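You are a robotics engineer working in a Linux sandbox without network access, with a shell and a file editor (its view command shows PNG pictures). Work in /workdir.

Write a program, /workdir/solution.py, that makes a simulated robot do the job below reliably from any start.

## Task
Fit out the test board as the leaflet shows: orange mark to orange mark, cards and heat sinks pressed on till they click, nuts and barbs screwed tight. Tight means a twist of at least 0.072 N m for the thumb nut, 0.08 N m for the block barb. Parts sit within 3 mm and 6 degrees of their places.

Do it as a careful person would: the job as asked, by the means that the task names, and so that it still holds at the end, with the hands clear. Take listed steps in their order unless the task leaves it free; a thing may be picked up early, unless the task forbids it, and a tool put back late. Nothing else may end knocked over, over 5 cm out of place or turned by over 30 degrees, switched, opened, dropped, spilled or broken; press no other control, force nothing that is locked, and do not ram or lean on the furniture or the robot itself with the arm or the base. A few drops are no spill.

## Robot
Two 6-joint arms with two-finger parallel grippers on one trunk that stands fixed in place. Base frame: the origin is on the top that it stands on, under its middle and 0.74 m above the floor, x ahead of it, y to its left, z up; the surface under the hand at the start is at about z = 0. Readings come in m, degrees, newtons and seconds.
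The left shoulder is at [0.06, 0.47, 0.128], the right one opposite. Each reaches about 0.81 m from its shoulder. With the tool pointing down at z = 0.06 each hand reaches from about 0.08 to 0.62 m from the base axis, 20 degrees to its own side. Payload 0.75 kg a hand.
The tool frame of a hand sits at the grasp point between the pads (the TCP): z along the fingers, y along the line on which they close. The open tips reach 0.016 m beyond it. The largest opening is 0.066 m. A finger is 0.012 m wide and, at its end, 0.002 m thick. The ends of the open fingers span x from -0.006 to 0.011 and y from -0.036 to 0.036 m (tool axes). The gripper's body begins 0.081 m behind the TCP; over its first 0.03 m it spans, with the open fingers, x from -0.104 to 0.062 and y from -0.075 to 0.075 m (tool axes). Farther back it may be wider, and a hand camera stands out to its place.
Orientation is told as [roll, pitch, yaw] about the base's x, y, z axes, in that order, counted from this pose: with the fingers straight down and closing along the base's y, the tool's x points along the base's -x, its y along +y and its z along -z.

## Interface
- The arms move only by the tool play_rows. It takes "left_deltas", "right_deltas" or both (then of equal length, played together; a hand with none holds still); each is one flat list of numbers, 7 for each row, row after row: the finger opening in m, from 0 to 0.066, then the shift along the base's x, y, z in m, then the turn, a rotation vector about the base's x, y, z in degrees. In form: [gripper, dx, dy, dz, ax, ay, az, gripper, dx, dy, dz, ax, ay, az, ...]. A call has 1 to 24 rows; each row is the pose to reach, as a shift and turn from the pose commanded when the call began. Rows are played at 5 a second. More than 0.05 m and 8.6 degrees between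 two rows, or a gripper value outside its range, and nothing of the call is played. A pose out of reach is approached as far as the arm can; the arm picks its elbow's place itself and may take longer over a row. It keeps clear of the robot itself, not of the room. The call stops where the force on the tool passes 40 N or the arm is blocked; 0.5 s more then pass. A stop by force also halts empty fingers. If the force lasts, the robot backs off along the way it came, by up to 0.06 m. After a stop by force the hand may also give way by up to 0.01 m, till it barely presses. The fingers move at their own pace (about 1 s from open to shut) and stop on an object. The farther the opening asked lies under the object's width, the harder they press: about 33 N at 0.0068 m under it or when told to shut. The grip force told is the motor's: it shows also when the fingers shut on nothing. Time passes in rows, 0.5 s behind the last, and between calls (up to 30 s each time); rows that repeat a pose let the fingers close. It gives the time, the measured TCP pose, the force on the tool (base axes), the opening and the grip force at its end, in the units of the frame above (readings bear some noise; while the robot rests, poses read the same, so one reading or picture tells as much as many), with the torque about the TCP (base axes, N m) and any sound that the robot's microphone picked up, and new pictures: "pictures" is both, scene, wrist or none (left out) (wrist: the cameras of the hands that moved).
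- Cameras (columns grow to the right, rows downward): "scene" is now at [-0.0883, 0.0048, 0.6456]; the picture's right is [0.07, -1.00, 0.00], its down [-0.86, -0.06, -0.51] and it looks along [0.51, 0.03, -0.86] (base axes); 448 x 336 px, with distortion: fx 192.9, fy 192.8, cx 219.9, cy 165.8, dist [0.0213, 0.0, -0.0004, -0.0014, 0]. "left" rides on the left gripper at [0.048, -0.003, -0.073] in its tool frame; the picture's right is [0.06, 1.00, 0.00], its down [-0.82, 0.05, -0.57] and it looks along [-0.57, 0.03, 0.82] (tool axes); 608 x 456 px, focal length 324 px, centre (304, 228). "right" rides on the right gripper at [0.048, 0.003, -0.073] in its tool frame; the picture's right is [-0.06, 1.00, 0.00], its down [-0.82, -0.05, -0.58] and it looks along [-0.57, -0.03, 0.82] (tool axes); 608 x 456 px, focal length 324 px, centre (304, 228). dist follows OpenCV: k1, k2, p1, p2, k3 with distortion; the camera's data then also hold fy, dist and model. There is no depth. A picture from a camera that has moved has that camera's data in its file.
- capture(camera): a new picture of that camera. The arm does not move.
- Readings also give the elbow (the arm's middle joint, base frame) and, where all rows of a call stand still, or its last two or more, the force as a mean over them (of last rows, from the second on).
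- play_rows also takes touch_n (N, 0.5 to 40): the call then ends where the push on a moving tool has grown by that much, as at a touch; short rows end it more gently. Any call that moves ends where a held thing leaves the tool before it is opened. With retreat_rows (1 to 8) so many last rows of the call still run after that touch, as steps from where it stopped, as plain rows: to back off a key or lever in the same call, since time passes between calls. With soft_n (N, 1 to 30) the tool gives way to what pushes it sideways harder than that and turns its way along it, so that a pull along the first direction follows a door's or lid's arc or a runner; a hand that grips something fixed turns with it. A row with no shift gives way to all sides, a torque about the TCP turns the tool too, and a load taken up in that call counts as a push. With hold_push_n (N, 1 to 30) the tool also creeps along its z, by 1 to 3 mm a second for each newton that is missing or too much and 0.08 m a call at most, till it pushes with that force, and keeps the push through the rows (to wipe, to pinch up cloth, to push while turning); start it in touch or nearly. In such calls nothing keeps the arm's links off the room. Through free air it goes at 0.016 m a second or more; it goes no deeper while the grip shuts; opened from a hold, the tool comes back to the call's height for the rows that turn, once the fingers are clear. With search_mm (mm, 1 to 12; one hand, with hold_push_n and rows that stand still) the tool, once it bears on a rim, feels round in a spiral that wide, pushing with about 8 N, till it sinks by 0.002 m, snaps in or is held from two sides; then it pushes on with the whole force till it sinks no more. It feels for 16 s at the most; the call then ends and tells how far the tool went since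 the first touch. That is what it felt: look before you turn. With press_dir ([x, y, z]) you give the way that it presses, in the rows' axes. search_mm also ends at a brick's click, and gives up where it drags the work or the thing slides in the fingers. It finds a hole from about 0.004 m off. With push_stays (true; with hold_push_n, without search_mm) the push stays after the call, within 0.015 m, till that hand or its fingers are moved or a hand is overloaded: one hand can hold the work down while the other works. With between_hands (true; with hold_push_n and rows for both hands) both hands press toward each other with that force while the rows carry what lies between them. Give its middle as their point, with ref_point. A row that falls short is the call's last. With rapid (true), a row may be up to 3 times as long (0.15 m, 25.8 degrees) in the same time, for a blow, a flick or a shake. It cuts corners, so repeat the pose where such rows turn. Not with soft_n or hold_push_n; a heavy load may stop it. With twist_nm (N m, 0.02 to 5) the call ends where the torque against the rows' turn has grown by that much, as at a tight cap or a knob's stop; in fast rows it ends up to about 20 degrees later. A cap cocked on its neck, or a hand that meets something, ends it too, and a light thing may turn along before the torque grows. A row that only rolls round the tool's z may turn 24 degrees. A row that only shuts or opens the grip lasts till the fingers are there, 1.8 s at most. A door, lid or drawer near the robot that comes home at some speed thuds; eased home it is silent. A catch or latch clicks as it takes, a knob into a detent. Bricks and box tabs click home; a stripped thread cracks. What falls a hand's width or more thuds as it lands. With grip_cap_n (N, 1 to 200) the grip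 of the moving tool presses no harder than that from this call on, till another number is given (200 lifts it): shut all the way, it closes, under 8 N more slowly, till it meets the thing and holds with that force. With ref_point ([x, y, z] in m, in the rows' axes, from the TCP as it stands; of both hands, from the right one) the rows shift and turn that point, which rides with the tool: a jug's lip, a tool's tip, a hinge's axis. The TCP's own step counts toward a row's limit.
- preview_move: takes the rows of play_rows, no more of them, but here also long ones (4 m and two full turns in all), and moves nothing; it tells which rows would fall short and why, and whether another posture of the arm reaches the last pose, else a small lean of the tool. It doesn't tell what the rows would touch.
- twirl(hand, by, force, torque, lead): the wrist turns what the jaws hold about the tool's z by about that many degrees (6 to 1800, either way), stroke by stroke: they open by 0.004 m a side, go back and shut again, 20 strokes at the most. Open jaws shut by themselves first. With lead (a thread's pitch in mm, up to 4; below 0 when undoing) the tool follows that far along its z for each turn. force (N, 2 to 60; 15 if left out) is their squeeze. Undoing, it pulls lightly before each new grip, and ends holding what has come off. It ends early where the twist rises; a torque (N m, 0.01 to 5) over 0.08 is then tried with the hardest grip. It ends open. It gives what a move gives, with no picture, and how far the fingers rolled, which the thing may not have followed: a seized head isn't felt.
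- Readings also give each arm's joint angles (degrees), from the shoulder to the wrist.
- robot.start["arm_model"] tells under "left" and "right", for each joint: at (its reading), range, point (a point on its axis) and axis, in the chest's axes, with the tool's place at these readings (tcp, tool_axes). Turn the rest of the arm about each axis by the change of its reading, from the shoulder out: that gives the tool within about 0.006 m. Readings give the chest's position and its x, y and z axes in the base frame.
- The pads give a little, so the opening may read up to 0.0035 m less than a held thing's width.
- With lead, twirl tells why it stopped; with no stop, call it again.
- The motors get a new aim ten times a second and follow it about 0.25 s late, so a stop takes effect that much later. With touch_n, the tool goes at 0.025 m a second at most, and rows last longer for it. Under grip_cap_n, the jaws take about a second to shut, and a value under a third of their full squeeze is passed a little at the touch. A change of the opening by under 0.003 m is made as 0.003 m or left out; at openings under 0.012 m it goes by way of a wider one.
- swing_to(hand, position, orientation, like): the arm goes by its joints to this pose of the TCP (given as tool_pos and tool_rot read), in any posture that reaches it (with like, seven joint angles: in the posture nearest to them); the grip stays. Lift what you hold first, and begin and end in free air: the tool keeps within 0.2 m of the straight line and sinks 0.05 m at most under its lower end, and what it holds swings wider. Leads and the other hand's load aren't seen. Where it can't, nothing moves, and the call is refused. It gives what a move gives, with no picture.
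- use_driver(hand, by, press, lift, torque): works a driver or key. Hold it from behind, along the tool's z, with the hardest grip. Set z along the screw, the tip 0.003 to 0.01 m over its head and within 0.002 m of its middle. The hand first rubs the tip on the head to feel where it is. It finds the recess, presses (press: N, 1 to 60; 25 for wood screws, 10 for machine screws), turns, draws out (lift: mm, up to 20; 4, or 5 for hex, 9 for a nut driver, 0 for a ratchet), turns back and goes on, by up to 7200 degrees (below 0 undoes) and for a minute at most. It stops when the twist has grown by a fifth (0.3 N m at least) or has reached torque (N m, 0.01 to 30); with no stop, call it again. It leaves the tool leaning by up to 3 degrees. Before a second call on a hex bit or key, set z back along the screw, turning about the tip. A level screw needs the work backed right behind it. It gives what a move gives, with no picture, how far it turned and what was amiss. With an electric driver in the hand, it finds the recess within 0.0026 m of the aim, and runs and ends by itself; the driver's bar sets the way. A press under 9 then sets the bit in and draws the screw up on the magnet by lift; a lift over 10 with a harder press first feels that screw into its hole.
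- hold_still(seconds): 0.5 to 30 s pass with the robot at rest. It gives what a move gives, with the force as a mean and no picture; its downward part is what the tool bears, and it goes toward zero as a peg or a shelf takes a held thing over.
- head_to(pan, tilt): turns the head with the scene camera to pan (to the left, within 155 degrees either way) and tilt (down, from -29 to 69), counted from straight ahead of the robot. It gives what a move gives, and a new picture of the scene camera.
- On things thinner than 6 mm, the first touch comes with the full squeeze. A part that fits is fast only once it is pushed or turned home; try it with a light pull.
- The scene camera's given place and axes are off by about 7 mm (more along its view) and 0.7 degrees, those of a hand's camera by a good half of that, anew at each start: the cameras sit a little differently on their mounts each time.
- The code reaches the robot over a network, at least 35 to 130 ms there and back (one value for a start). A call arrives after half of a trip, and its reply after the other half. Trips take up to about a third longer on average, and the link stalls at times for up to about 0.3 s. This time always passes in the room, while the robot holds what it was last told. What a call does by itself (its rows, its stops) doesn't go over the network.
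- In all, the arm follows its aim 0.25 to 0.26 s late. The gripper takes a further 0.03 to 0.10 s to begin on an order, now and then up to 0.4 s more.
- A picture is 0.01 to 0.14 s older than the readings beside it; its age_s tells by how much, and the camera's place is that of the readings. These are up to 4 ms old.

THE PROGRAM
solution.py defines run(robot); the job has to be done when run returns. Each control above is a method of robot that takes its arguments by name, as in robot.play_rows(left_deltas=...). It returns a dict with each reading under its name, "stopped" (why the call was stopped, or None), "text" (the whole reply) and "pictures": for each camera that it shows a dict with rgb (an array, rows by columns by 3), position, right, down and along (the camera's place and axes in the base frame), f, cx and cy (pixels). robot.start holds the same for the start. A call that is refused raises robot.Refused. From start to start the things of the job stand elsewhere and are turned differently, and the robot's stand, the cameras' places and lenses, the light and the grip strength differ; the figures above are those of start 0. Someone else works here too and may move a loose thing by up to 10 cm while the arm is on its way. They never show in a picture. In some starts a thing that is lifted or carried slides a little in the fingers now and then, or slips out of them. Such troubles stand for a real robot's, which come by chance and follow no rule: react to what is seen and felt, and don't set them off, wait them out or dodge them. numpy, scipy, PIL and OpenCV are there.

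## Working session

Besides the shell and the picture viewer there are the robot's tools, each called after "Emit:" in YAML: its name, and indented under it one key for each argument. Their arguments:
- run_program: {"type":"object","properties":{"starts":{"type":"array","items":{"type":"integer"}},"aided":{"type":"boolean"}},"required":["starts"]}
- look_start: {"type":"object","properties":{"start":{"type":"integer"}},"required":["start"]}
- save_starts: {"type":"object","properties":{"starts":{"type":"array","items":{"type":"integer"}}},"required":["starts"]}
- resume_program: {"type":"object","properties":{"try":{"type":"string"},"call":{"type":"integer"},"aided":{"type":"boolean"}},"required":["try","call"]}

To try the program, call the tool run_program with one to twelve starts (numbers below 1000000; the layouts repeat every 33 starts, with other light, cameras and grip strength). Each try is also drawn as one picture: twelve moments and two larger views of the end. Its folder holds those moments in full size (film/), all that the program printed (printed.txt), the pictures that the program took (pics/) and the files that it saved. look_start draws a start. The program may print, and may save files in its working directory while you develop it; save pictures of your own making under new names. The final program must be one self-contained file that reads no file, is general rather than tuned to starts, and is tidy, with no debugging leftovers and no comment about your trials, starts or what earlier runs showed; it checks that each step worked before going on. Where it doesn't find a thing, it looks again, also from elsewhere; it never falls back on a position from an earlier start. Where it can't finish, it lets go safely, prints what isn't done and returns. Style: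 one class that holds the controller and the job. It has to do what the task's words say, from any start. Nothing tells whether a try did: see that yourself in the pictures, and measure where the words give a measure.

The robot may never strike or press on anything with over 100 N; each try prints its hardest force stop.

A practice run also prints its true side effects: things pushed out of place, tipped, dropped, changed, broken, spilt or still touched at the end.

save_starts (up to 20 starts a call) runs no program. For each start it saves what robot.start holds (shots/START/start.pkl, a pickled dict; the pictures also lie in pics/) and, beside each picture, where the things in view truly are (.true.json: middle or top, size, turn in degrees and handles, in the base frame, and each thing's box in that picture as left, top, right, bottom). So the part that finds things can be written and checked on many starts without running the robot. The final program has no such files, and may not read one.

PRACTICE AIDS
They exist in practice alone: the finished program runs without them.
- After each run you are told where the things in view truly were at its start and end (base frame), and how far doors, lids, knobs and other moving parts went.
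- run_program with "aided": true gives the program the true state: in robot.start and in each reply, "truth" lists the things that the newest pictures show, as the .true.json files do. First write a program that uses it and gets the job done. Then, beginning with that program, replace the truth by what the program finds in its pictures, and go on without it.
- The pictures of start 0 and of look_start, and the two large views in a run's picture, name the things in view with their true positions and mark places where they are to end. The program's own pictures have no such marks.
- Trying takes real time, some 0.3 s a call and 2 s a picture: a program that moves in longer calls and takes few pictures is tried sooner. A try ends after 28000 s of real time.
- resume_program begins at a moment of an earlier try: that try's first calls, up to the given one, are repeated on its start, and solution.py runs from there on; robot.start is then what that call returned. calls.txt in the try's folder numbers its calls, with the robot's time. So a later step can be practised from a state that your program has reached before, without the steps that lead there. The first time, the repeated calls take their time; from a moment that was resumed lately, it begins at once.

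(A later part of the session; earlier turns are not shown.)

```bash
cd /workdir; ls; wc -l src/*.py; cat src/85_fit.py
```

```text
dev
pics
runs
shots
solution.py
src
src_bak1
src_bak2
src_bak3
src_bak4
src_bak5
src_bak6
start0
v
   242 src/10_geometry.py
   110 src/15_solids.py
    33 src/20_pads.py
   145 src/22_room.py
   208 src/24_parts.py
   112 src/30_camera.py
   111 src/35_fit.py
   251 src/40_search.py
   439 src/60_robot.py
   215 src/70_find.py
   152 src/75_plan.py
   276 src/80_handle.py
   318 src/85_fit.py
  2612 total

    # -------------------------------------------------------------------------- fitting

    def height_over(self, arm, pose):
        return gap(self.held_pose(arm), pose)[2]

    def off_line(self, arm, pose):
        foot = frame(arm.load.kind.foot)
        return length(gap(self.held_pose(arm) @ foot, pose @ foot)[:2])

    def dip(self, arm, pose):
        """Brings the held part down on its first touch over the pose, the last of the way by the shoulder alone."""
        kind = arm.load.kind
        touch = joints_for(arm, nudged(raised(pose, kind.entry) @ invert(arm.grip), -arm.stray))
        down = -np.eye(6)[1] / jacobian(touch)[2, 1]
        leeway = np.r_[0.7, 0.7, 2, 1.2 * DEG, 1.2 * DEG, 0.6 / kind.radius if kind.folds else 10 * DEG]
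        self.settle(arm, nudged(true_tool(arm, touch - 3 * down), arm.stray), arm.grip @ frame(kind.foot), leeway, 4)
        self.note('aimed', arm.load, gap(self.held_pose(arm), pose))
        if self.off_line(arm, pose) > 3.5:
            raise Setback(f'the {kind.name} does not get over its place')
        depth = self.height_over(arm, pose) - kind.entry + 5
        self.bear(arm, arm.q + np.outer([0.3, 0.6, 0.85, 1, 1], depth * down))
        self.note('dipped', arm.load, gap(self.held_pose(arm), pose), arm.force)

    def bear(self, arm, rows):
        if not self.play(arm, rows, touches=True):
            raise Setback(self.halt)

    def feel(self, arm, pose, sunk):
        """Leads the held part's foot along a widening spiral by the wrist, bearing down lightly, till it has sunk."""
        kind, t = arm.load.kind, np.linspace(0, 1, 49)[1:]
        foot = (invert(shoulder_frame(arm)) @ self.held_pose(arm) @ frame(kind.foot))[:3, 3]
        slopes, rows = jacobian(arm.q + joint_errors(arm, arm.q), foot), np.tile(arm.q, (len(t), 1))
        spiral = (0.5 + 3 * t)[:, None] * np.c_[np.cos(12 * np.pi * t), np.sin(12 * np.pi * t), 0 * t]
        rows[:, 3:] += spiral @ np.linalg.inv(slopes[[0, 1, 5], 3:]).T
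        rows[:, 1] -= 4 / slopes[2, 1]
        for stretch in np.split(rows, 4)[:kind.rounds]:
            if self.height_over(arm, pose) > sunk:
                self.bear(arm, stretch)
                self.note('  spiral', None, gap(self.held_pose(arm), pose), arm.force)

    def insert(self, arm, pose):
        """Lowers the held part onto its studs or into its slot or socket, till it is lodged there."""
        part, kind = arm.load, arm.load.kind
        witness = self.call_witness(arm) if len(kind.homes) or part.failures else None
        depth = kind.entry - kind.lodged
        sunk = kind.lodged + max(0.3 * depth - 0.7, depth - 3.2, 1.1)
        self.check_grip(arm, witness)
        for attempt in range(6):
            if not self.is_free(arm, joints_for(arm, raised(pose, 2) @ invert(arm.grip))[None], ignored=part, alone=True)[0]:
                raise Setback(f'the {kind.name} has shifted in the fingers')
            self.slide(arm, raised(pose, kind.entry + 7) @ invert(arm.grip), speed=6, rest=2)
            self.check_grip(arm, witness)
            self.dip(arm, frame(np.r_[self.random.normal(0, 0.25 * attempt, 2), 0]) @ pose)
            self.feel(arm, pose, sunk)
            height = self.height_over(arm, pose)
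            if kind.lodged + 1 < height < sunk:
                self.slide(arm, frame(-np.r_[gap(self.held_pose(arm), pose)[:2] / 2, height - kind.lodged + 3]) @ self.tool(arm),
                           speed=3, rest=2, touches=True)
                self.note('lowered', arm.load, gap(self.held_pose(arm), pose), arm.force)
            if kind.folds and kind.entry > 4:
                self.check_grip(arm, witness)
            height = max(self.height_over(arm, pose), proud_of(kind, self.held_pose(arm), pose) - 0.025 * kind.radius)
            self.note('lodged', arm.load, height)
            bar = min(sunk + 0.5 * attempt, kind.lodged + np.clip(0.55 * depth, 1.5, 4)) + 3.5 * (not depth)
            if height < bar and self.off_line(arm, pose) < 3 + 0.02 * kind.radius:
                return
            self.slide(arm, raised(self.tool(arm), kind.entry + 9 - self.height_over(arm, pose)), speed=4, rest=2)
            witness = witness or self.call_witness(arm)
            self.check_grip(arm, witness)
        raise Setback(f'the {kind.name} does not go in')

    def bearing(self, arm, force):
        """The joints' aims at which the tool bears down on what it touches with about that force."""
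        return arm.q - force * jacobian(arm.q)[2] / STIFFNESS

    def press(self, arm, limit):
        """Bears down harder and harder, till a click is heard or the force has reached the limit. Tells whether it clicked."""
        lowest = self.tool(arm)[2, 3] - 11
        for force in np.arange(8, 70, 4):
            if self.clicked or arm.force[2] > limit or self.halt or self.tool(arm)[2, 3] < lowest:
                break
            self.play(arm, [self.bearing(arm, force)] * 2, touches=True)
            self.note('press', None, force, arm.force, self.tool(arm)[2, 3] - lowest - 11, self.clicked)
        self.relax(arm)
        return self.clicked

    def press_on_top(self, arm, part, axes):
        """Presses a lodged part home with the shut fingertips, with the tool's axes as given. Tells whether it clicked."""
        spot = carry(part.pose, np.array([np.r_[part.kind.foot[:2] / 2, part.kind.half[2]]]))[0]
        tool = frame(spot, axes) @ frame((-PAD_MIDDLE, 0, -TIP))
        self.clicked = False
        self.set_fingers(arm, 0)
        self.travel(arm, joints_for(arm, raised(tool, 25)))
        self.slide(arm, raised(tool, 6), speed=8, rest=2)
        self.look(arm)
        self.settle(arm, raised(tool, 5), frame(TIP * Z), np.r_[0.7, 0.7, 2, [3 * DEG] * 3])
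        self.slide(arm, raised(tool, -3), speed=3, rest=2, touches=True)
        self.press(arm, 34)
        self.slide(arm, raised(self.tool(arm), STAND_OFF), speed=10, rest=2)
        return self.clicked

    def roll(self, arm, goal, pace, push=0, **options):
        """Turns the last joint to the goal at that pace (degrees a row). Tells whether it got there."""
        rows = np.tile(self.bearing(arm, push), (int(abs(goal - arm.q[5]) / (pace * DEG)) + 1, 1))
        rows[:, 5] = np.linspace(arm.q[5], goal, len(rows) + 1)[1:]
        return self.play(arm, rows, touches=push > 0, **options)

    def regrip(self, arm, pose, squeeze):
        """Opens the fingers, rolls the hand back and shuts it again on a round part that stands at the pose.

        Tells whether it has got hold of it."""
        def centre(leeway):
            tool = facing(-Z, self.tool(arm)[:3, 1], (pose @ arm.grasp.tool)[:3, 3])
            self.note('regrip', arm.load, gap(self.tool(arm), tool))
            with contextlib.suppress(Setback):
                self.settle(arm, tool, frame(10 * Z), leeway * np.r_[1.3, 1.3, 1.6, 2 * DEG, 2 * DEG, 10 * DEG])

        self.play(arm, [arm.q], arm.grasp.width + 8)
        centre(1.5)
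        self.roll(arm, -STROKE, 22)
        centre(1)
        self.shut(arm, squeeze)
        return self.holds(arm)

    def screw(self, arm, pose, height):
        """Screws the part down from that height, lightly and stroke by stroke, then firmly and slowly.

        Tells whether it is tight."""
        kind, lowest = arm.load.kind, height - 1.5 * arm.load.kind.pitch
        self.shut(arm, 12)
        while height > -3.5 * kind.pitch and self.holds(arm):
            start = arm.q[5]
            free = self.roll(arm, STROKE, 22, 3 * (height > lowest), twist_nm=0.06)
            height -= kind.pitch * max(arm.q[5] - start, 1) / (2 * np.pi)
            self.note('stroke', arm.load, free, (arm.q[5] - start) / DEG, height, arm.torque, arm.force, arm.width, self.height_over(arm, pose))
            if not free and self.regrip(arm, raised(pose, max(height, 0)), 200):
                start = arm.q[5]  # dev
                free = self.roll(arm, arm.q[5] + 70 * DEG, 3, twist_nm=1.6 * kind.torque)
                self.note('tighten', arm.load, free, (arm.q[5] - start) / DEG, arm.torque, arm.force, arm.width)
                if not free and 'torque grew' in self.halt and self.holds(arm):
                    return True
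            self.regrip(arm, raised(pose, max(height, 0)), 12)
        return False

    def screw_on(self, arm, part, grasp, pose, height):
        """Takes hold of a part that stands at that height over its seat, and screws it further. Tells whether it is tight."""
        tool = raised(pose, height) @ grasp.tool
        self.set_fingers(arm, grasp.width + 8)
        self.travel(arm, joints_for(arm, backed(tool, STAND_OFF)), rest=2)
        self.look(arm)
        self.slide(arm, backed(tool, 0.8 * STAND_OFF), backed(tool, 4), tool, speed=8, rest=2)
        arm.load, arm.grasp, arm.grip = part, grasp, invert(grasp.tool)
        tight = self.regrip(arm, raised(pose, height), 12) and self.screw(arm, pose, height)
        self.let_go(arm)
        return tight

    def height_seen(self, part, pose, arms):
        """How far new pictures show the part standing over the pose; None if they don't show it there.

        Of fits that are about as good, the one nearest to its noted height counts."""
        kind, sights = part.kind, self.sights_of(part, self.look_closely(part, arms))
        fits = [fit_edges(sights, raised(pose, height), doubt_of((1, 1, 2), 3 if kind.folds else 1))
                for height in np.arange(0, min(kind.entry, 7) + 1, 2)]
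        seen, _, share = max(fits, key=lambda fit: fit[2] - 0.012 * abs(gap(fit[0], part.pose)[2]))
        part.pose = seen if share > 0.2 else part.pose
        self.note('verified', part, gap(seen, pose), share, 'proud', proud_of(kind, seen, pose))
        return proud_of(kind, seen, pose) if share > 0.2 and length(gap(seen, pose)[:2]) < 2.5 else None

    def fit(self, arm, seat, pose):
        """Fits the held part at that seat, and notes it as seated once the sound, the twist and the pictures agree."""
        part, kind, grasp, arms = arm.load, arm.load.kind, arm.grasp, [arm, self.other(arm)]
        self.sought, self.clicked = pose @ invert(arm.grip), False
        self.travel(arm, joints_for(arm, raised(self.sought, kind.entry + 25)), rest=2)
        self.insert(arm, pose)
        axes = self.tool(arm)[:3, :3]
        fast = self.press(arm, 22) if kind.way == 'press' else kind.way == 'screw' and self.screw(arm, pose, kind.lodged)
        self.let_go(arm)
        for tries_left in range(3, -1, -1):
            part.pose = raised(pose, 0 if fast else kind.lodged)
            height = self.height_seen(part, pose, arms)
            height = self.height_seen(part, pose, arms) if height is None else height
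            if fast:
                home = height is None or height < FLUSH[kind.way] or not tries_left
            elif kind.way == 'lay':
                home = height is not None and height < min(0.6 * kind.entry, FLUSH['lay'])
            else:
                home = kind.way == 'press' and not tries_left and height is not None and height < kind.lodged / 2
            if home:
                part.seat = seat
                return
            if height is None or kind.way == 'lay' or not tries_left:
                break
            if kind.way == 'press':
                fast |= self.press_on_top(arm, part, axes)
            else:
                fast = self.screw_on(arm, part, grasp, pose, max(height, 0))
        raise Setback(f'the {kind.name} is not home')

    # -------------------------------------------------------------------------- the order of work

    def start_up(self):
        """Finds the board, the arms' errors, the leaflet and the parts."""
        self.find_board()
        views = []
        for arm in self.nearest_arms(np.zeros(2)):
            self.furnish(75, 30)
            views += self.calibrate(arm)
        views = [self.place_view(view) for view in views]
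        self.find_leaflet(views)
        self.take_stock(views, TABLE, True)

    def advance(self, part, aside=False):
        """Takes a part to its seat, or to a stop on the table. Tells whether there was a way to take it.

        A part that has twice failed to go in from one grip is gripped anew first."""
        anew = self.holder(part) is not None and part.failures % 2 == 0
        plan = self.plan(part, anew, aside) if self.holder(part) else self.pick_up(part, aside)
        for step in range(5 if plan else 0):
            if self.holder(part):
                self.move_on(self.holder(part), plan, not (aside or anew and step == 0))
        return plan is not None

    def on_board(self, part):
        points = carry(part.pose, part.kind.outline)
        return touching(points * (1, 1, 0) + 10 * Z, -2, [(PCB, UPRIGHT)]).any()

    def next_part(self, kind):
        """The part to deal with next: one in hand, one in trouble, one that lies on the board, or the handiest."""
        def rank(part):
            ease = self.choose_grasp(part, self.plan(part, False))[0] if part.kind is kind else 0
            return not self.holder(part), part.failures % 4 == 0, not self.on_board(part), ease

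        return min((part for part in self.loose_parts()
                    if part.kind is kind or self.holder(part) or self.on_board(part) and part.failures < 3),
                   key=rank, default=None)

    def make_room(self, part):
        """Sets the nearest loose neighbour of a part aside; failing that, pushes the part itself into the open."""
        own = cKDTree(carry(part.pose, part.kind.outline))
        gaps = [(own.query(carry(other.pose, other.kind.outline))[0].min(), other)
                for other in self.loose_parts() if other is not part and not at_home(other.kind, other.pose[None])[0]]
        for distance, other in sorted(gaps, key=lambda entry: entry[0]):
            if distance < 70 and self.advance(other, True):
                return
        self.shove(part)

    def recover(self, arm):
        """After a setback: notes a part that has been lost, and gets the hand clear of what is around it."""
        self.relax(arm)
        if arm.load is not None:
            self.make_do(arm)
        if arm.load is not None and not self.holds(arm):
            part, pose, arm.load = arm.load, self.held_pose(arm), None
            part.pose = dropped(part.kind, pose[None], self.ground(part))[0]
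        if not self.is_free(arm, arm.q[None], 2, alone=True)[0]:
            tool = self.tool(arm)
            goal = backed(tool, STAND_OFF) if arm.load is None else raised(tool, 30)
            self.follow(arm, self.straight_way(arm, tool, goal), 8, rest=2)

    def goes_through(self, step, *arguments):
        """Does a step, and recovers if that ends in a setback. Tells whether it ended without one."""
        self.sought = None
        try:
            step(*arguments)
            return True
        except Setback as setback:
            print(f'Setback: {setback}.')
        self.mishaps += [self.sought] * (self.sought is not None)
        for arm in self.arms:
            with contextlib.suppress(Setback):
                self.recover(arm)
        return False

    def deal_with(self, part, kind):
        """Takes a part of that kind onward and any other out of the way, or makes room for doing so."""
        if not self.advance(part, part.kind is not kind):
            self.make_room(part)

    def add(self, kind):
        """Fits one more part of that kind."""
        wanted, self.mishaps = len(self.free_seats(kind)) - 1, []
        for _ in range(16):
            in_stock = any(part.kind is kind for part in self.loose_parts())
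            if self.missing(kind) > in_stock * self.written_off.get(kind.name, 0) and len(self.free_arms()) == 2:
                self.goes_through(self.search, kind)
                self.written_off[kind.name] = self.missing(kind)
            part = self.next_part(kind)
            if part is None:
                raise Setback(f'a {kind.name} is not to be found')
            part.failures += not self.goes_through(self.deal_with, part, kind)
            if len(self.free_seats(kind)) == wanted:
                return
        raise Setback(f'the {kind.name} does not get fitted')

    def stand_down(self):
        """Puts down what the hands still hold, and takes them clear of the board."""
        for arm in self.arms * 3:
            if arm.load is not None:
                self.goes_through(self.advance, arm.load, True)
        for arm in self.arms:
            self.goes_through(self.park, arm)

    def run(self):
        try:
            self.start_up()
            for kind in KINDS:
                while self.free_seats(kind):
                    self.add(kind)
        except Setback as setback:
            left = ', '.join(f'{len(self.free_seats(kind))} x {kind.name}' for kind in KINDS if self.free_seats(kind))
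            print(f'Stopped: {setback}. Not done: {left}.')
        if self.fixed is not None:
            self.stand_down()


def run(robot):
    Job(robot).run()
```

```bash
cd /workdir; cat src/80_handle.py
```

```text
    # -------------------------------------------------------------------------- taking and putting down

    def opening_at(self, arm, tool, width, part):
        """How far the fingers can open around a part, with the tool there."""
        wide = min(width + PLAY[1], 66)
        roomy = self.is_free(arm, joints_for(arm, tool)[None], 0, wide, part, alone=True)[0]
        return wide if roomy else min(width + PLAY[0], 66)

    def holds(self, arm):
        return arm.load is not None and max(arm.grasp.width - 4, 0.8) < arm.width < arm.grasp.width + 2.5

    def make_do(self, arm):
        """Where the shut fingers have their part by another width than they should, takes that as a hold to carry it by."""
        if not self.holds(arm) and arm.opening == 0 and arm.width > 2:
            arm.grasp = Record(tool=arm.grasp.tool, width=arm.width + 1, fits=False)

    def holder(self, part):
        return next((arm for arm in self.arms if arm.load is part), None)

    def held_pose(self, arm):
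        return self.tool(arm) @ arm.grip

    def shut(self, arm, squeeze):
        self.set_fingers(arm, 0, grip_cap_n=squeeze)
        self.play(arm, [arm.q], touches=True)

    def take(self, arm, part, grasp):
        """Takes a part from where it rests, or from the other hand."""
        kind, tool, giver = part.kind, part.pose @ grasp.start, self.other(arm)
        opening, self.sought = self.opening_at(arm, tool, grasp.span, part), tool
        self.set_fingers(arm, opening, grip_cap_n=200)
        self.travel(arm, joints_for(arm, backed(tool, STAND_OFF)), rest=2)
        view = self.look(arm)
        doubt = doubt_along(view.pose[:3, 3] - part.seen[:3, 3], 0.25, 1, 30 / kind.radius)
        seen, _, share = fit_edges(self.sights_of(part, [view]), part.seen, doubt)
        self.note('stand-off', part, gap(seen, part.seen), share)
        if share < 0.5 * part.share:
            raise Setback(f'the {kind.name} is not where it was')
        tool = frame((seen[:3, 3] - part.seen[:3, 3]) * (1, 1, giver.load is part)) @ tool
        self.slide(arm, backed(tool, 0.8 * STAND_OFF), backed(tool, 4), speed=12, rest=2)
        self.slide(arm, tool, speed=4, rest=2)
        self.note('arrived', part, gap(tool, self.tool(arm)))
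        for bar, tries in ((9, 1), (4, 5)):
            if length(gap(tool, self.tool(arm))[:3]) > bar:
                raise Setback(f'the fingers do not get around the {kind.name}')
            self.settle(arm, tool, frame(TIP * Z), np.r_[1.1, 1.1, min(kind.half[2] / 5, 1), [2 * DEG] * 3], tries)
        miss = gap(invert(self.tool(arm)) @ tool, UPRIGHT) * (1, 0, 1, 0, 1, 0)
        self.note('settled', part, gap(tool, self.tool(arm)))
        self.shut(arm, kind.squeeze)
        arm.load, arm.grasp, arm.grip, arm.share = part, grasp, nudged(UPRIGHT, miss) @ invert(grasp.tool), 0
        self.note('closed', part, arm.width - grasp.width, arm.squeeze)
        if grasp.start is not grasp.tool:
            self.make_do(arm)
        if not self.holds(arm):
            arm.load = None
            self.set_fingers(arm, opening)
            raise Setback(f'the fingers missed the {kind.name}')
        if giver.load is part:
            self.let_go(giver)
        else:
            self.slide(arm, raised(self.tool(arm), LIFT), speed=8, rest=2)
        self.check_grip(arm)

    def call_witness(self, arm):
        """Has the other hand's camera look at the part that the arm holds from the side. Gives that arm if it got there."""
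        other, kind, pose, now = self.other(arm), arm.load.kind, self.held_pose(arm), arm.q
        if other.load is not None or not kind.folds:
            return None
        q = self.camera_at(other, pose[:3, 3], 1.6, np.array([130, 210]) + 0.7 * kind.radius, 2000, 130)
        for arm.q in joints_for(arm, np.array([raised(self.tool(arm), height) for height in (-35, 0, 25)])):
            q = q[within_range(other, q, 2 * DEG) & self.is_free(other, q, 4, 66)]
        arm.q, eyes = now, (true_tool(other, q) @ mount_frame(other))[:, :3, 3]
        hidden = sum(hidden_by(model, (invert(T) @ pose)[:3, 3], carry(invert(T), eyes)) for model, T in self.bodies(arm)[2:])
        rays, side = eyes - pose[:3, 3], pose[:3, np.argmin(kind.half)] if len(kind.homes) else self.tool(arm)[:3, 1]
        costs = hidden + length(rays) / 400 + 0.1 * np.abs(q - other.q).max(1) - np.abs(unit(rays) @ side)
        return next((other for goal in q[np.argsort(costs)[:4]] if self.reaches(other, goal)), None)

    def check_grip(self, arm, witness=None):
        """Finds where the part lies in the hand, from the hand's own picture and that of a witness."""
        own, beside = self.look(arm), witness and self.look(witness)
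        if not self.holds(arm):
            raise Setback(f'the {arm.load.kind.name} has slipped out')
        grip, share, flipped = self.grip_in(arm, own, beside)
        self.note('grip', arm.load, gap(grip, arm.grip), share, gap(grip, invert(arm.grasp.tool)), bool(beside))
        if flipped:
            arm.grip, arm.grasp = arm.grip @ HALF_TURN, Record(**{**vars(arm.grasp), 'tool': HALF_TURN @ arm.grasp.tool})
            raise Setback(f'the {arm.load.kind.name} lies the other way round in the hand')
        arm.grip, arm.share = grip, share

    def grip_in(self, arm, own, beside):
        """The held part's frame in the tool's, how well the pictures bear it out, and whether it lies end for end.

        It may have slid or swung between the pads; from a grip that serves for fitting it hardly rolls out of their plane."""
        kind, back, pose, nominal = arm.load.kind, invert(own.tool), own.tool @ arm.grip, invert(arm.grasp.tool)
        views = [Record(rgb=view.rgb, f=view.f, centre=view.centre, pose=back @ view.pose,
                        blockers=[(model, back @ T) for model, T in view.blockers]) for view in (own, beside) if view]
        views[0].blockers[:2] = hand_bodies(UPRIGHT, arm.grasp.width)[:2]
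        for view in views[1:]:
            view.blockers += [(model, back @ T) for model, T in self.bodies_near(kind, pose)
                              if (T[:3, 3] - pose[:3, 3]) @ (beside.pose[:3, 3] - pose[:3, 3]) > 0]
        sights = [(kind.model, view, view.blockers + [(BOARD, back)]) for view in views]
        flat = np.array([0, 1, 0, 1, 0, 1]) * (arm.grasp.fits and kind.folds > 0)

        def score(poses, fine):
            edges, tints = likeness(kind.model, poses, views, fine)
            return edges + 0.5 * tints

        def fitted(start, doubt):
            grip, _, share = fit_edges(sights, start, doubt)
            askew = np.maximum(np.abs(gap(grip, nominal)) / np.r_[1.2, 1.2, 1.2, 2.5 * DEG, 2.5 * DEG, 1.5 * DEG] - 1, 0) @ flat
            return Record(grip=grip, share=share, askew=askew, value=share + score(grip[None], 1)[0] - 0.06 * askew)

        def in_plane(start):
            fit = fitted(start, loose)
            if fit.askew and beside:
                straight = nudged(start, -flat * gap(start, nominal))
                return max(fit, fitted(straight, doubt_of((1.5, 0.03, 1.5), (0.05, 3, 0.05))), key=lambda fit: fit.value)
            return fit

        down, roll = -back[:3, 2] * (1, 0, 1), 18 * bool(beside and not arm.grasp.fits)
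        ray = views[0].pose[:3, 3] - arm.grip[:3, 3]
        loose = doubt_of(1.5, 3) if beside else doubt_along(ray, 0.1 if arm.share else 0.25, 0.7, (1, 2, 1))
        best = in_plane(arm.grip)
        if arm.share and not beside and length(gap(best.grip, arm.grip)[:3]) > 0.7:
            best = fitted(arm.grip, doubt_along(down, 2, 0.2, (1, 2, 1)))
            if max(gap(best.grip, grip)[:3] @ down for grip in (arm.grip, nominal)) < -0.8:
                best = fitted(arm.grip, doubt_of(0.1, 0.5))
        if beside or not len(kind.homes):
            spread = np.r_[np.array([1, 0.3, 1]) * (2.5 if beside else 0.7), np.radians([1 + roll, 9, 1 + roll / 4])]
            draws, pads = self.random.normal(size=(6000 + 2000 * roll, 7)), frame((PAD_MIDDLE, 0, TIP - 5))
            steps = draws[:, :6] * spread + (1.5 + 3 * draws[:, 6:]) * np.r_[down, 0, 0, 0]
            poses = nudged(pads, steps) @ invert(pads) @ nudged(arm.grip, -flat * gap(arm.grip, nominal))
            poses = climb(score, poses[np.argsort(-score(poses, 0))[:10]], 0.3 * spread, self.random)[0]
            slid = frame(np.outer((2, 4, 6), down)) @ arm.grip
            moved = max(map(in_plane, [*poses[:5], *slid]), key=lambda fit: fit.value)
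            along = moved.grip @ frame(np.outer((-10, -5, 5, 10), np.eye(3)[np.argmax(kind.half)]))
            moved = max([moved, *map(in_plane, along[:4 * bool(beside and len(kind.homes))])], key=lambda fit: fit.value)
            self.note('  other', None, gap(moved.grip, best.grip), moved.value, best.value, moved.share, best.share)
            if moved.value > best.value + 0.04 and moved.share > (0.9 * best.share if beside else 1.15 * best.share + 0.04):
                best = moved
        return best.grip, best.share, bool(beside) and kind.folds == 1 and mark_evidence(sights, best.grip) < -0.7

    def let_go(self, arm):
        """Opens the fingers and draws the hand back."""
        self.relax(arm)
        part, tool = arm.load, self.tool(arm)
        opening = self.opening_at(arm, tool, arm.grasp.width, part)
        part.pose, arm.load = self.held_pose(arm), None
        self.set_fingers(arm, opening)
        self.relax(arm)
        self.slide(arm, backed(tool, STAND_OFF), speed=10, rest=2)

    def put_down(self, arm, pose):
        part, self.sought = arm.load, pose @ invert(arm.grip)
        self.travel(arm, joints_for(arm, raised(self.sought, LIFT)), rest=2)
        self.check_grip(arm)
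        tool = pose @ invert(arm.grip)
        self.slide(arm, raised(tool, 15), raised(tool, 4), speed=12, rest=2)
        self.slide(arm, raised(tool, -2.5), speed=3, rest=2, touches=True)
        self.note('put', part, gap(self.held_pose(arm), pose))
        self.let_go(arm)
        part.pose = pose

    def can_pass(self, arm, pose, grasp):
        """Whether the other hand can take the held part at that pose with that grasp, and this one draw back then."""
        part, taker, now, clear = arm.load, self.other(arm), arm.q, True
        given, taken = pose @ invert(arm.grip), pose @ grasp.tool
        for arm.q in joints_for(arm, np.array([backed(given, STAND_OFF), given])):
            clear &= self.is_free(taker, joints_for(taker, np.array([taken, backed(taken, STAND_OFF)])), 0,
                                  grasp.width + PLAY[1], part).all()
        arm.q = now
        return clear

    def hand_over(self, arm, places, costs):
        """Takes the part to the best meeting place (costs: places x the other hand's grasps) that suits both hands.

        The other hand takes it over there, unless it has shifted too far on the way."""
        part = arm.load
        for place, number in np.transpose(np.unravel_index(np.argsort(costs, None)[:200], costs.shape)):
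            grasp = part.kind.grasps[number]
            if np.isfinite(costs[place, number]) and self.can_pass(arm, places[place], grasp):
                self.travel(arm, joints_for(arm, places[place] @ invert(arm.grip)), rest=2)
                self.check_grip(arm, self.call_witness(arm))
                part.pose = part.seen = self.held_pose(arm)
                part.share = 0.4
                if self.can_pass(arm, part.pose, grasp):
                    self.take(self.other(arm), part, grasp)
                return
        raise Setback(f'the hands cannot pass the {part.kind.name}')

    def move_on(self, arm, plan, direct):
        """Takes the held part to its seat if direct and if the grip allows that, else to the best stop on the way."""
        part, kind, width = arm.load, arm.load.kind, arm.grasp.width
        seats, to_tool = self.free_seats(kind), invert(arm.grip)
        poses = kind.seats[seats, None] @ spins_of(kind)
        costs = self.reach_costs(arm, raised(poses, 1) @ to_tool, width, part, kind.entry + 25)
        if kind.way == 'screw':
            costs += np.abs(joints_for(arm, poses @ to_tool)[..., 5] + 0.9 * STROKE)
        if direct and arm.grasp.fits and np.isfinite(costs).any():
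            seat, spin = np.unravel_index(np.argmin(costs), costs.shape)
            return self.fit(arm, seats[seat], poses[seat, spin])
        plan = plan if len(plan.table) else self.plan(part, True)
        cost, pose = self.table_stops(arm, part, arm.grip, width, plan)
        in_air = self.air_stops(arm, part, arm.grip, width, plan)
        if in_air.min() < cost:
            return self.hand_over(arm, plan.air, in_air)
        if pose is None:
            places = self.table_places(part, frame(axes=(DOWN @ arm.grip)[None, :3, :3]))
            pose = self.table_stops(arm, part, arm.grip, width, Record(table=places, from_table=np.zeros(len(places))))[1]
        if pose is None:
            raise Setback(f'there is no place for the {kind.name}')
        return self.put_down(arm, pose)

    def pushes(self, arm, part, shift):
        """The cost and the frame at which the shut fingertips best begin to move a resting part by the shift.

        They push it from behind where there is room, and else drag it by its top."""
        way, draw, count = unit(shift), self.random.uniform, 3000
        points = carry(part.pose, part.kind.outline)
        low, middle, high = points[:, 2].min(), part.pose[:3, 3], points[:, 2].max()
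        tips = middle + way * draw(((points - middle) @ way).min() - 10, 0, (count, 1))
        tips[:, 2] = draw(low + 5, high + 3, count)
        axes = facing(np.c_[self.random.normal(0, 0.5, (count, 2)), -np.ones(count)], about(Z, draw(0, 7, count))[:, :3, 1], tips)
        tools, model = axes @ frame((-PAD_MIDDLE, 0, -TIP)), [(part.kind.model, part.pose)]
        fingers = carry(tools, hand_points(0)[0][hand_points(0)[1] < 2])
        meets = touching(fingers + 7 * way, 0, model) | touching(fingers - 2.5 * Z, 0, model)
        tools = tools[~touching(fingers, 0.8, model).any(1) & meets.any(1)]
        costs = (tools[:, 2, 3] + TIP * tools[:, 2, 2] - low) / (high - low) + tools[:, 2, 2]
        for share in (0, 0.5, 1) * bool(len(tools)):
            costs += self.reach_costs(arm, frame(share * (shift + 4 * way) - 3 * Z) @ tools, -PLAY[0], part, LIFT)
        return (costs.min(), tools[np.argmin(costs)]) if len(tools) else (np.inf, None)

    def shove(self, part):
        """Pushes a part that no grasp gets at to a place where one does."""
        kind, ground, options = part.kind, self.ground(part), []
        shifts = about(Z, np.arange(24) * np.pi / 12)[:, None, :3, 0] * np.arange(8, 65, 8)[:, None]
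        poses = dropped(kind, (frame(shifts) @ part.pose).reshape(-1, 4, 4), ground).reshape(24, -1, 4, 4)
        clear = np.logical_and.accumulate(poses[..., 2, 3] < part.pose[2, 3] + 1.5, 1) & (length(shifts) > 10)
        shifts, poses = shifts[clear], poses[clear]
        gains = self.grasp_costs(part, poses, LIFT).min((0, 2)) + length(shifts) / 60 if len(poses) else []
        for k in np.argsort(gains)[:min(np.isfinite(gains).sum(), 20)]:
            for arm in self.free_arms():
                cost, tool = self.pushes(arm, part, shifts[k])
                options.append((cost + gains[k], arm, tool, k))
        cost, arm, tool, k = min(options, key=lambda option: option[0], default=[np.inf] * 4)
        self.note('shove', part, cost, len(poses), np.isfinite(gains).sum())
        if not np.isfinite(cost):
            raise Setback(f'no grasp gets the {kind.name} fitted')
        self.sought = tool
        self.set_fingers(arm, 0)
        self.travel(arm, joints_for(arm, backed(tool, STAND_OFF)), rest=2)
        self.look(arm)
        self.slide(arm, backed(tool, 0.8 * STAND_OFF), backed(tool, 4), tool, speed=6, rest=2)
        self.settle(arm, tool, frame(TIP * Z), np.r_[1.1, 1.1, 1.1, [3 * DEG] * 3])
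        self.slide(arm, raised(tool, -4), frame(shifts[k] + 4 * unit(shifts[k]) - 4 * Z) @ tool, speed=3, rest=2, touches=True)
        part.pose = poses[k]
        self.slide(arm, backed(self.tool(arm), STAND_OFF), speed=8, rest=2)

    def pick_up(self, part, aside):
        """Takes a resting part in the way that gets it fitted best. Gives the plan for that, or None if there is no way."""
        kind, place = part.kind, part.pose[:3, 3]
        cost, arm, grasp, plan = self.best_grasp(part, aside)
        near = joints_for(arm, part.pose @ grasp.start) if np.isfinite(cost) else None
        if not self.examine(part, self.nearest_arms(place) if near is None else [arm, self.other(arm)], near):
            self.note('not found', part)
            self.parts, self.missed_at = [other for other in self.parts if other is not part], place
            raise Setback(f'the {kind.name} is not where it was')
        if part.kind is not kind:
            raise Setback(f'that is a {part.kind.name}, not a {kind.name}')
        cost, arm, grasp, plan = self.best_grasp(part, aside)
        self.note('examined', part, part.share, gap(part.seen, part.pose), cost, arm.name)
        if not np.isfinite(cost):
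            return None
        self.take(arm, part, grasp)
        return plan
```

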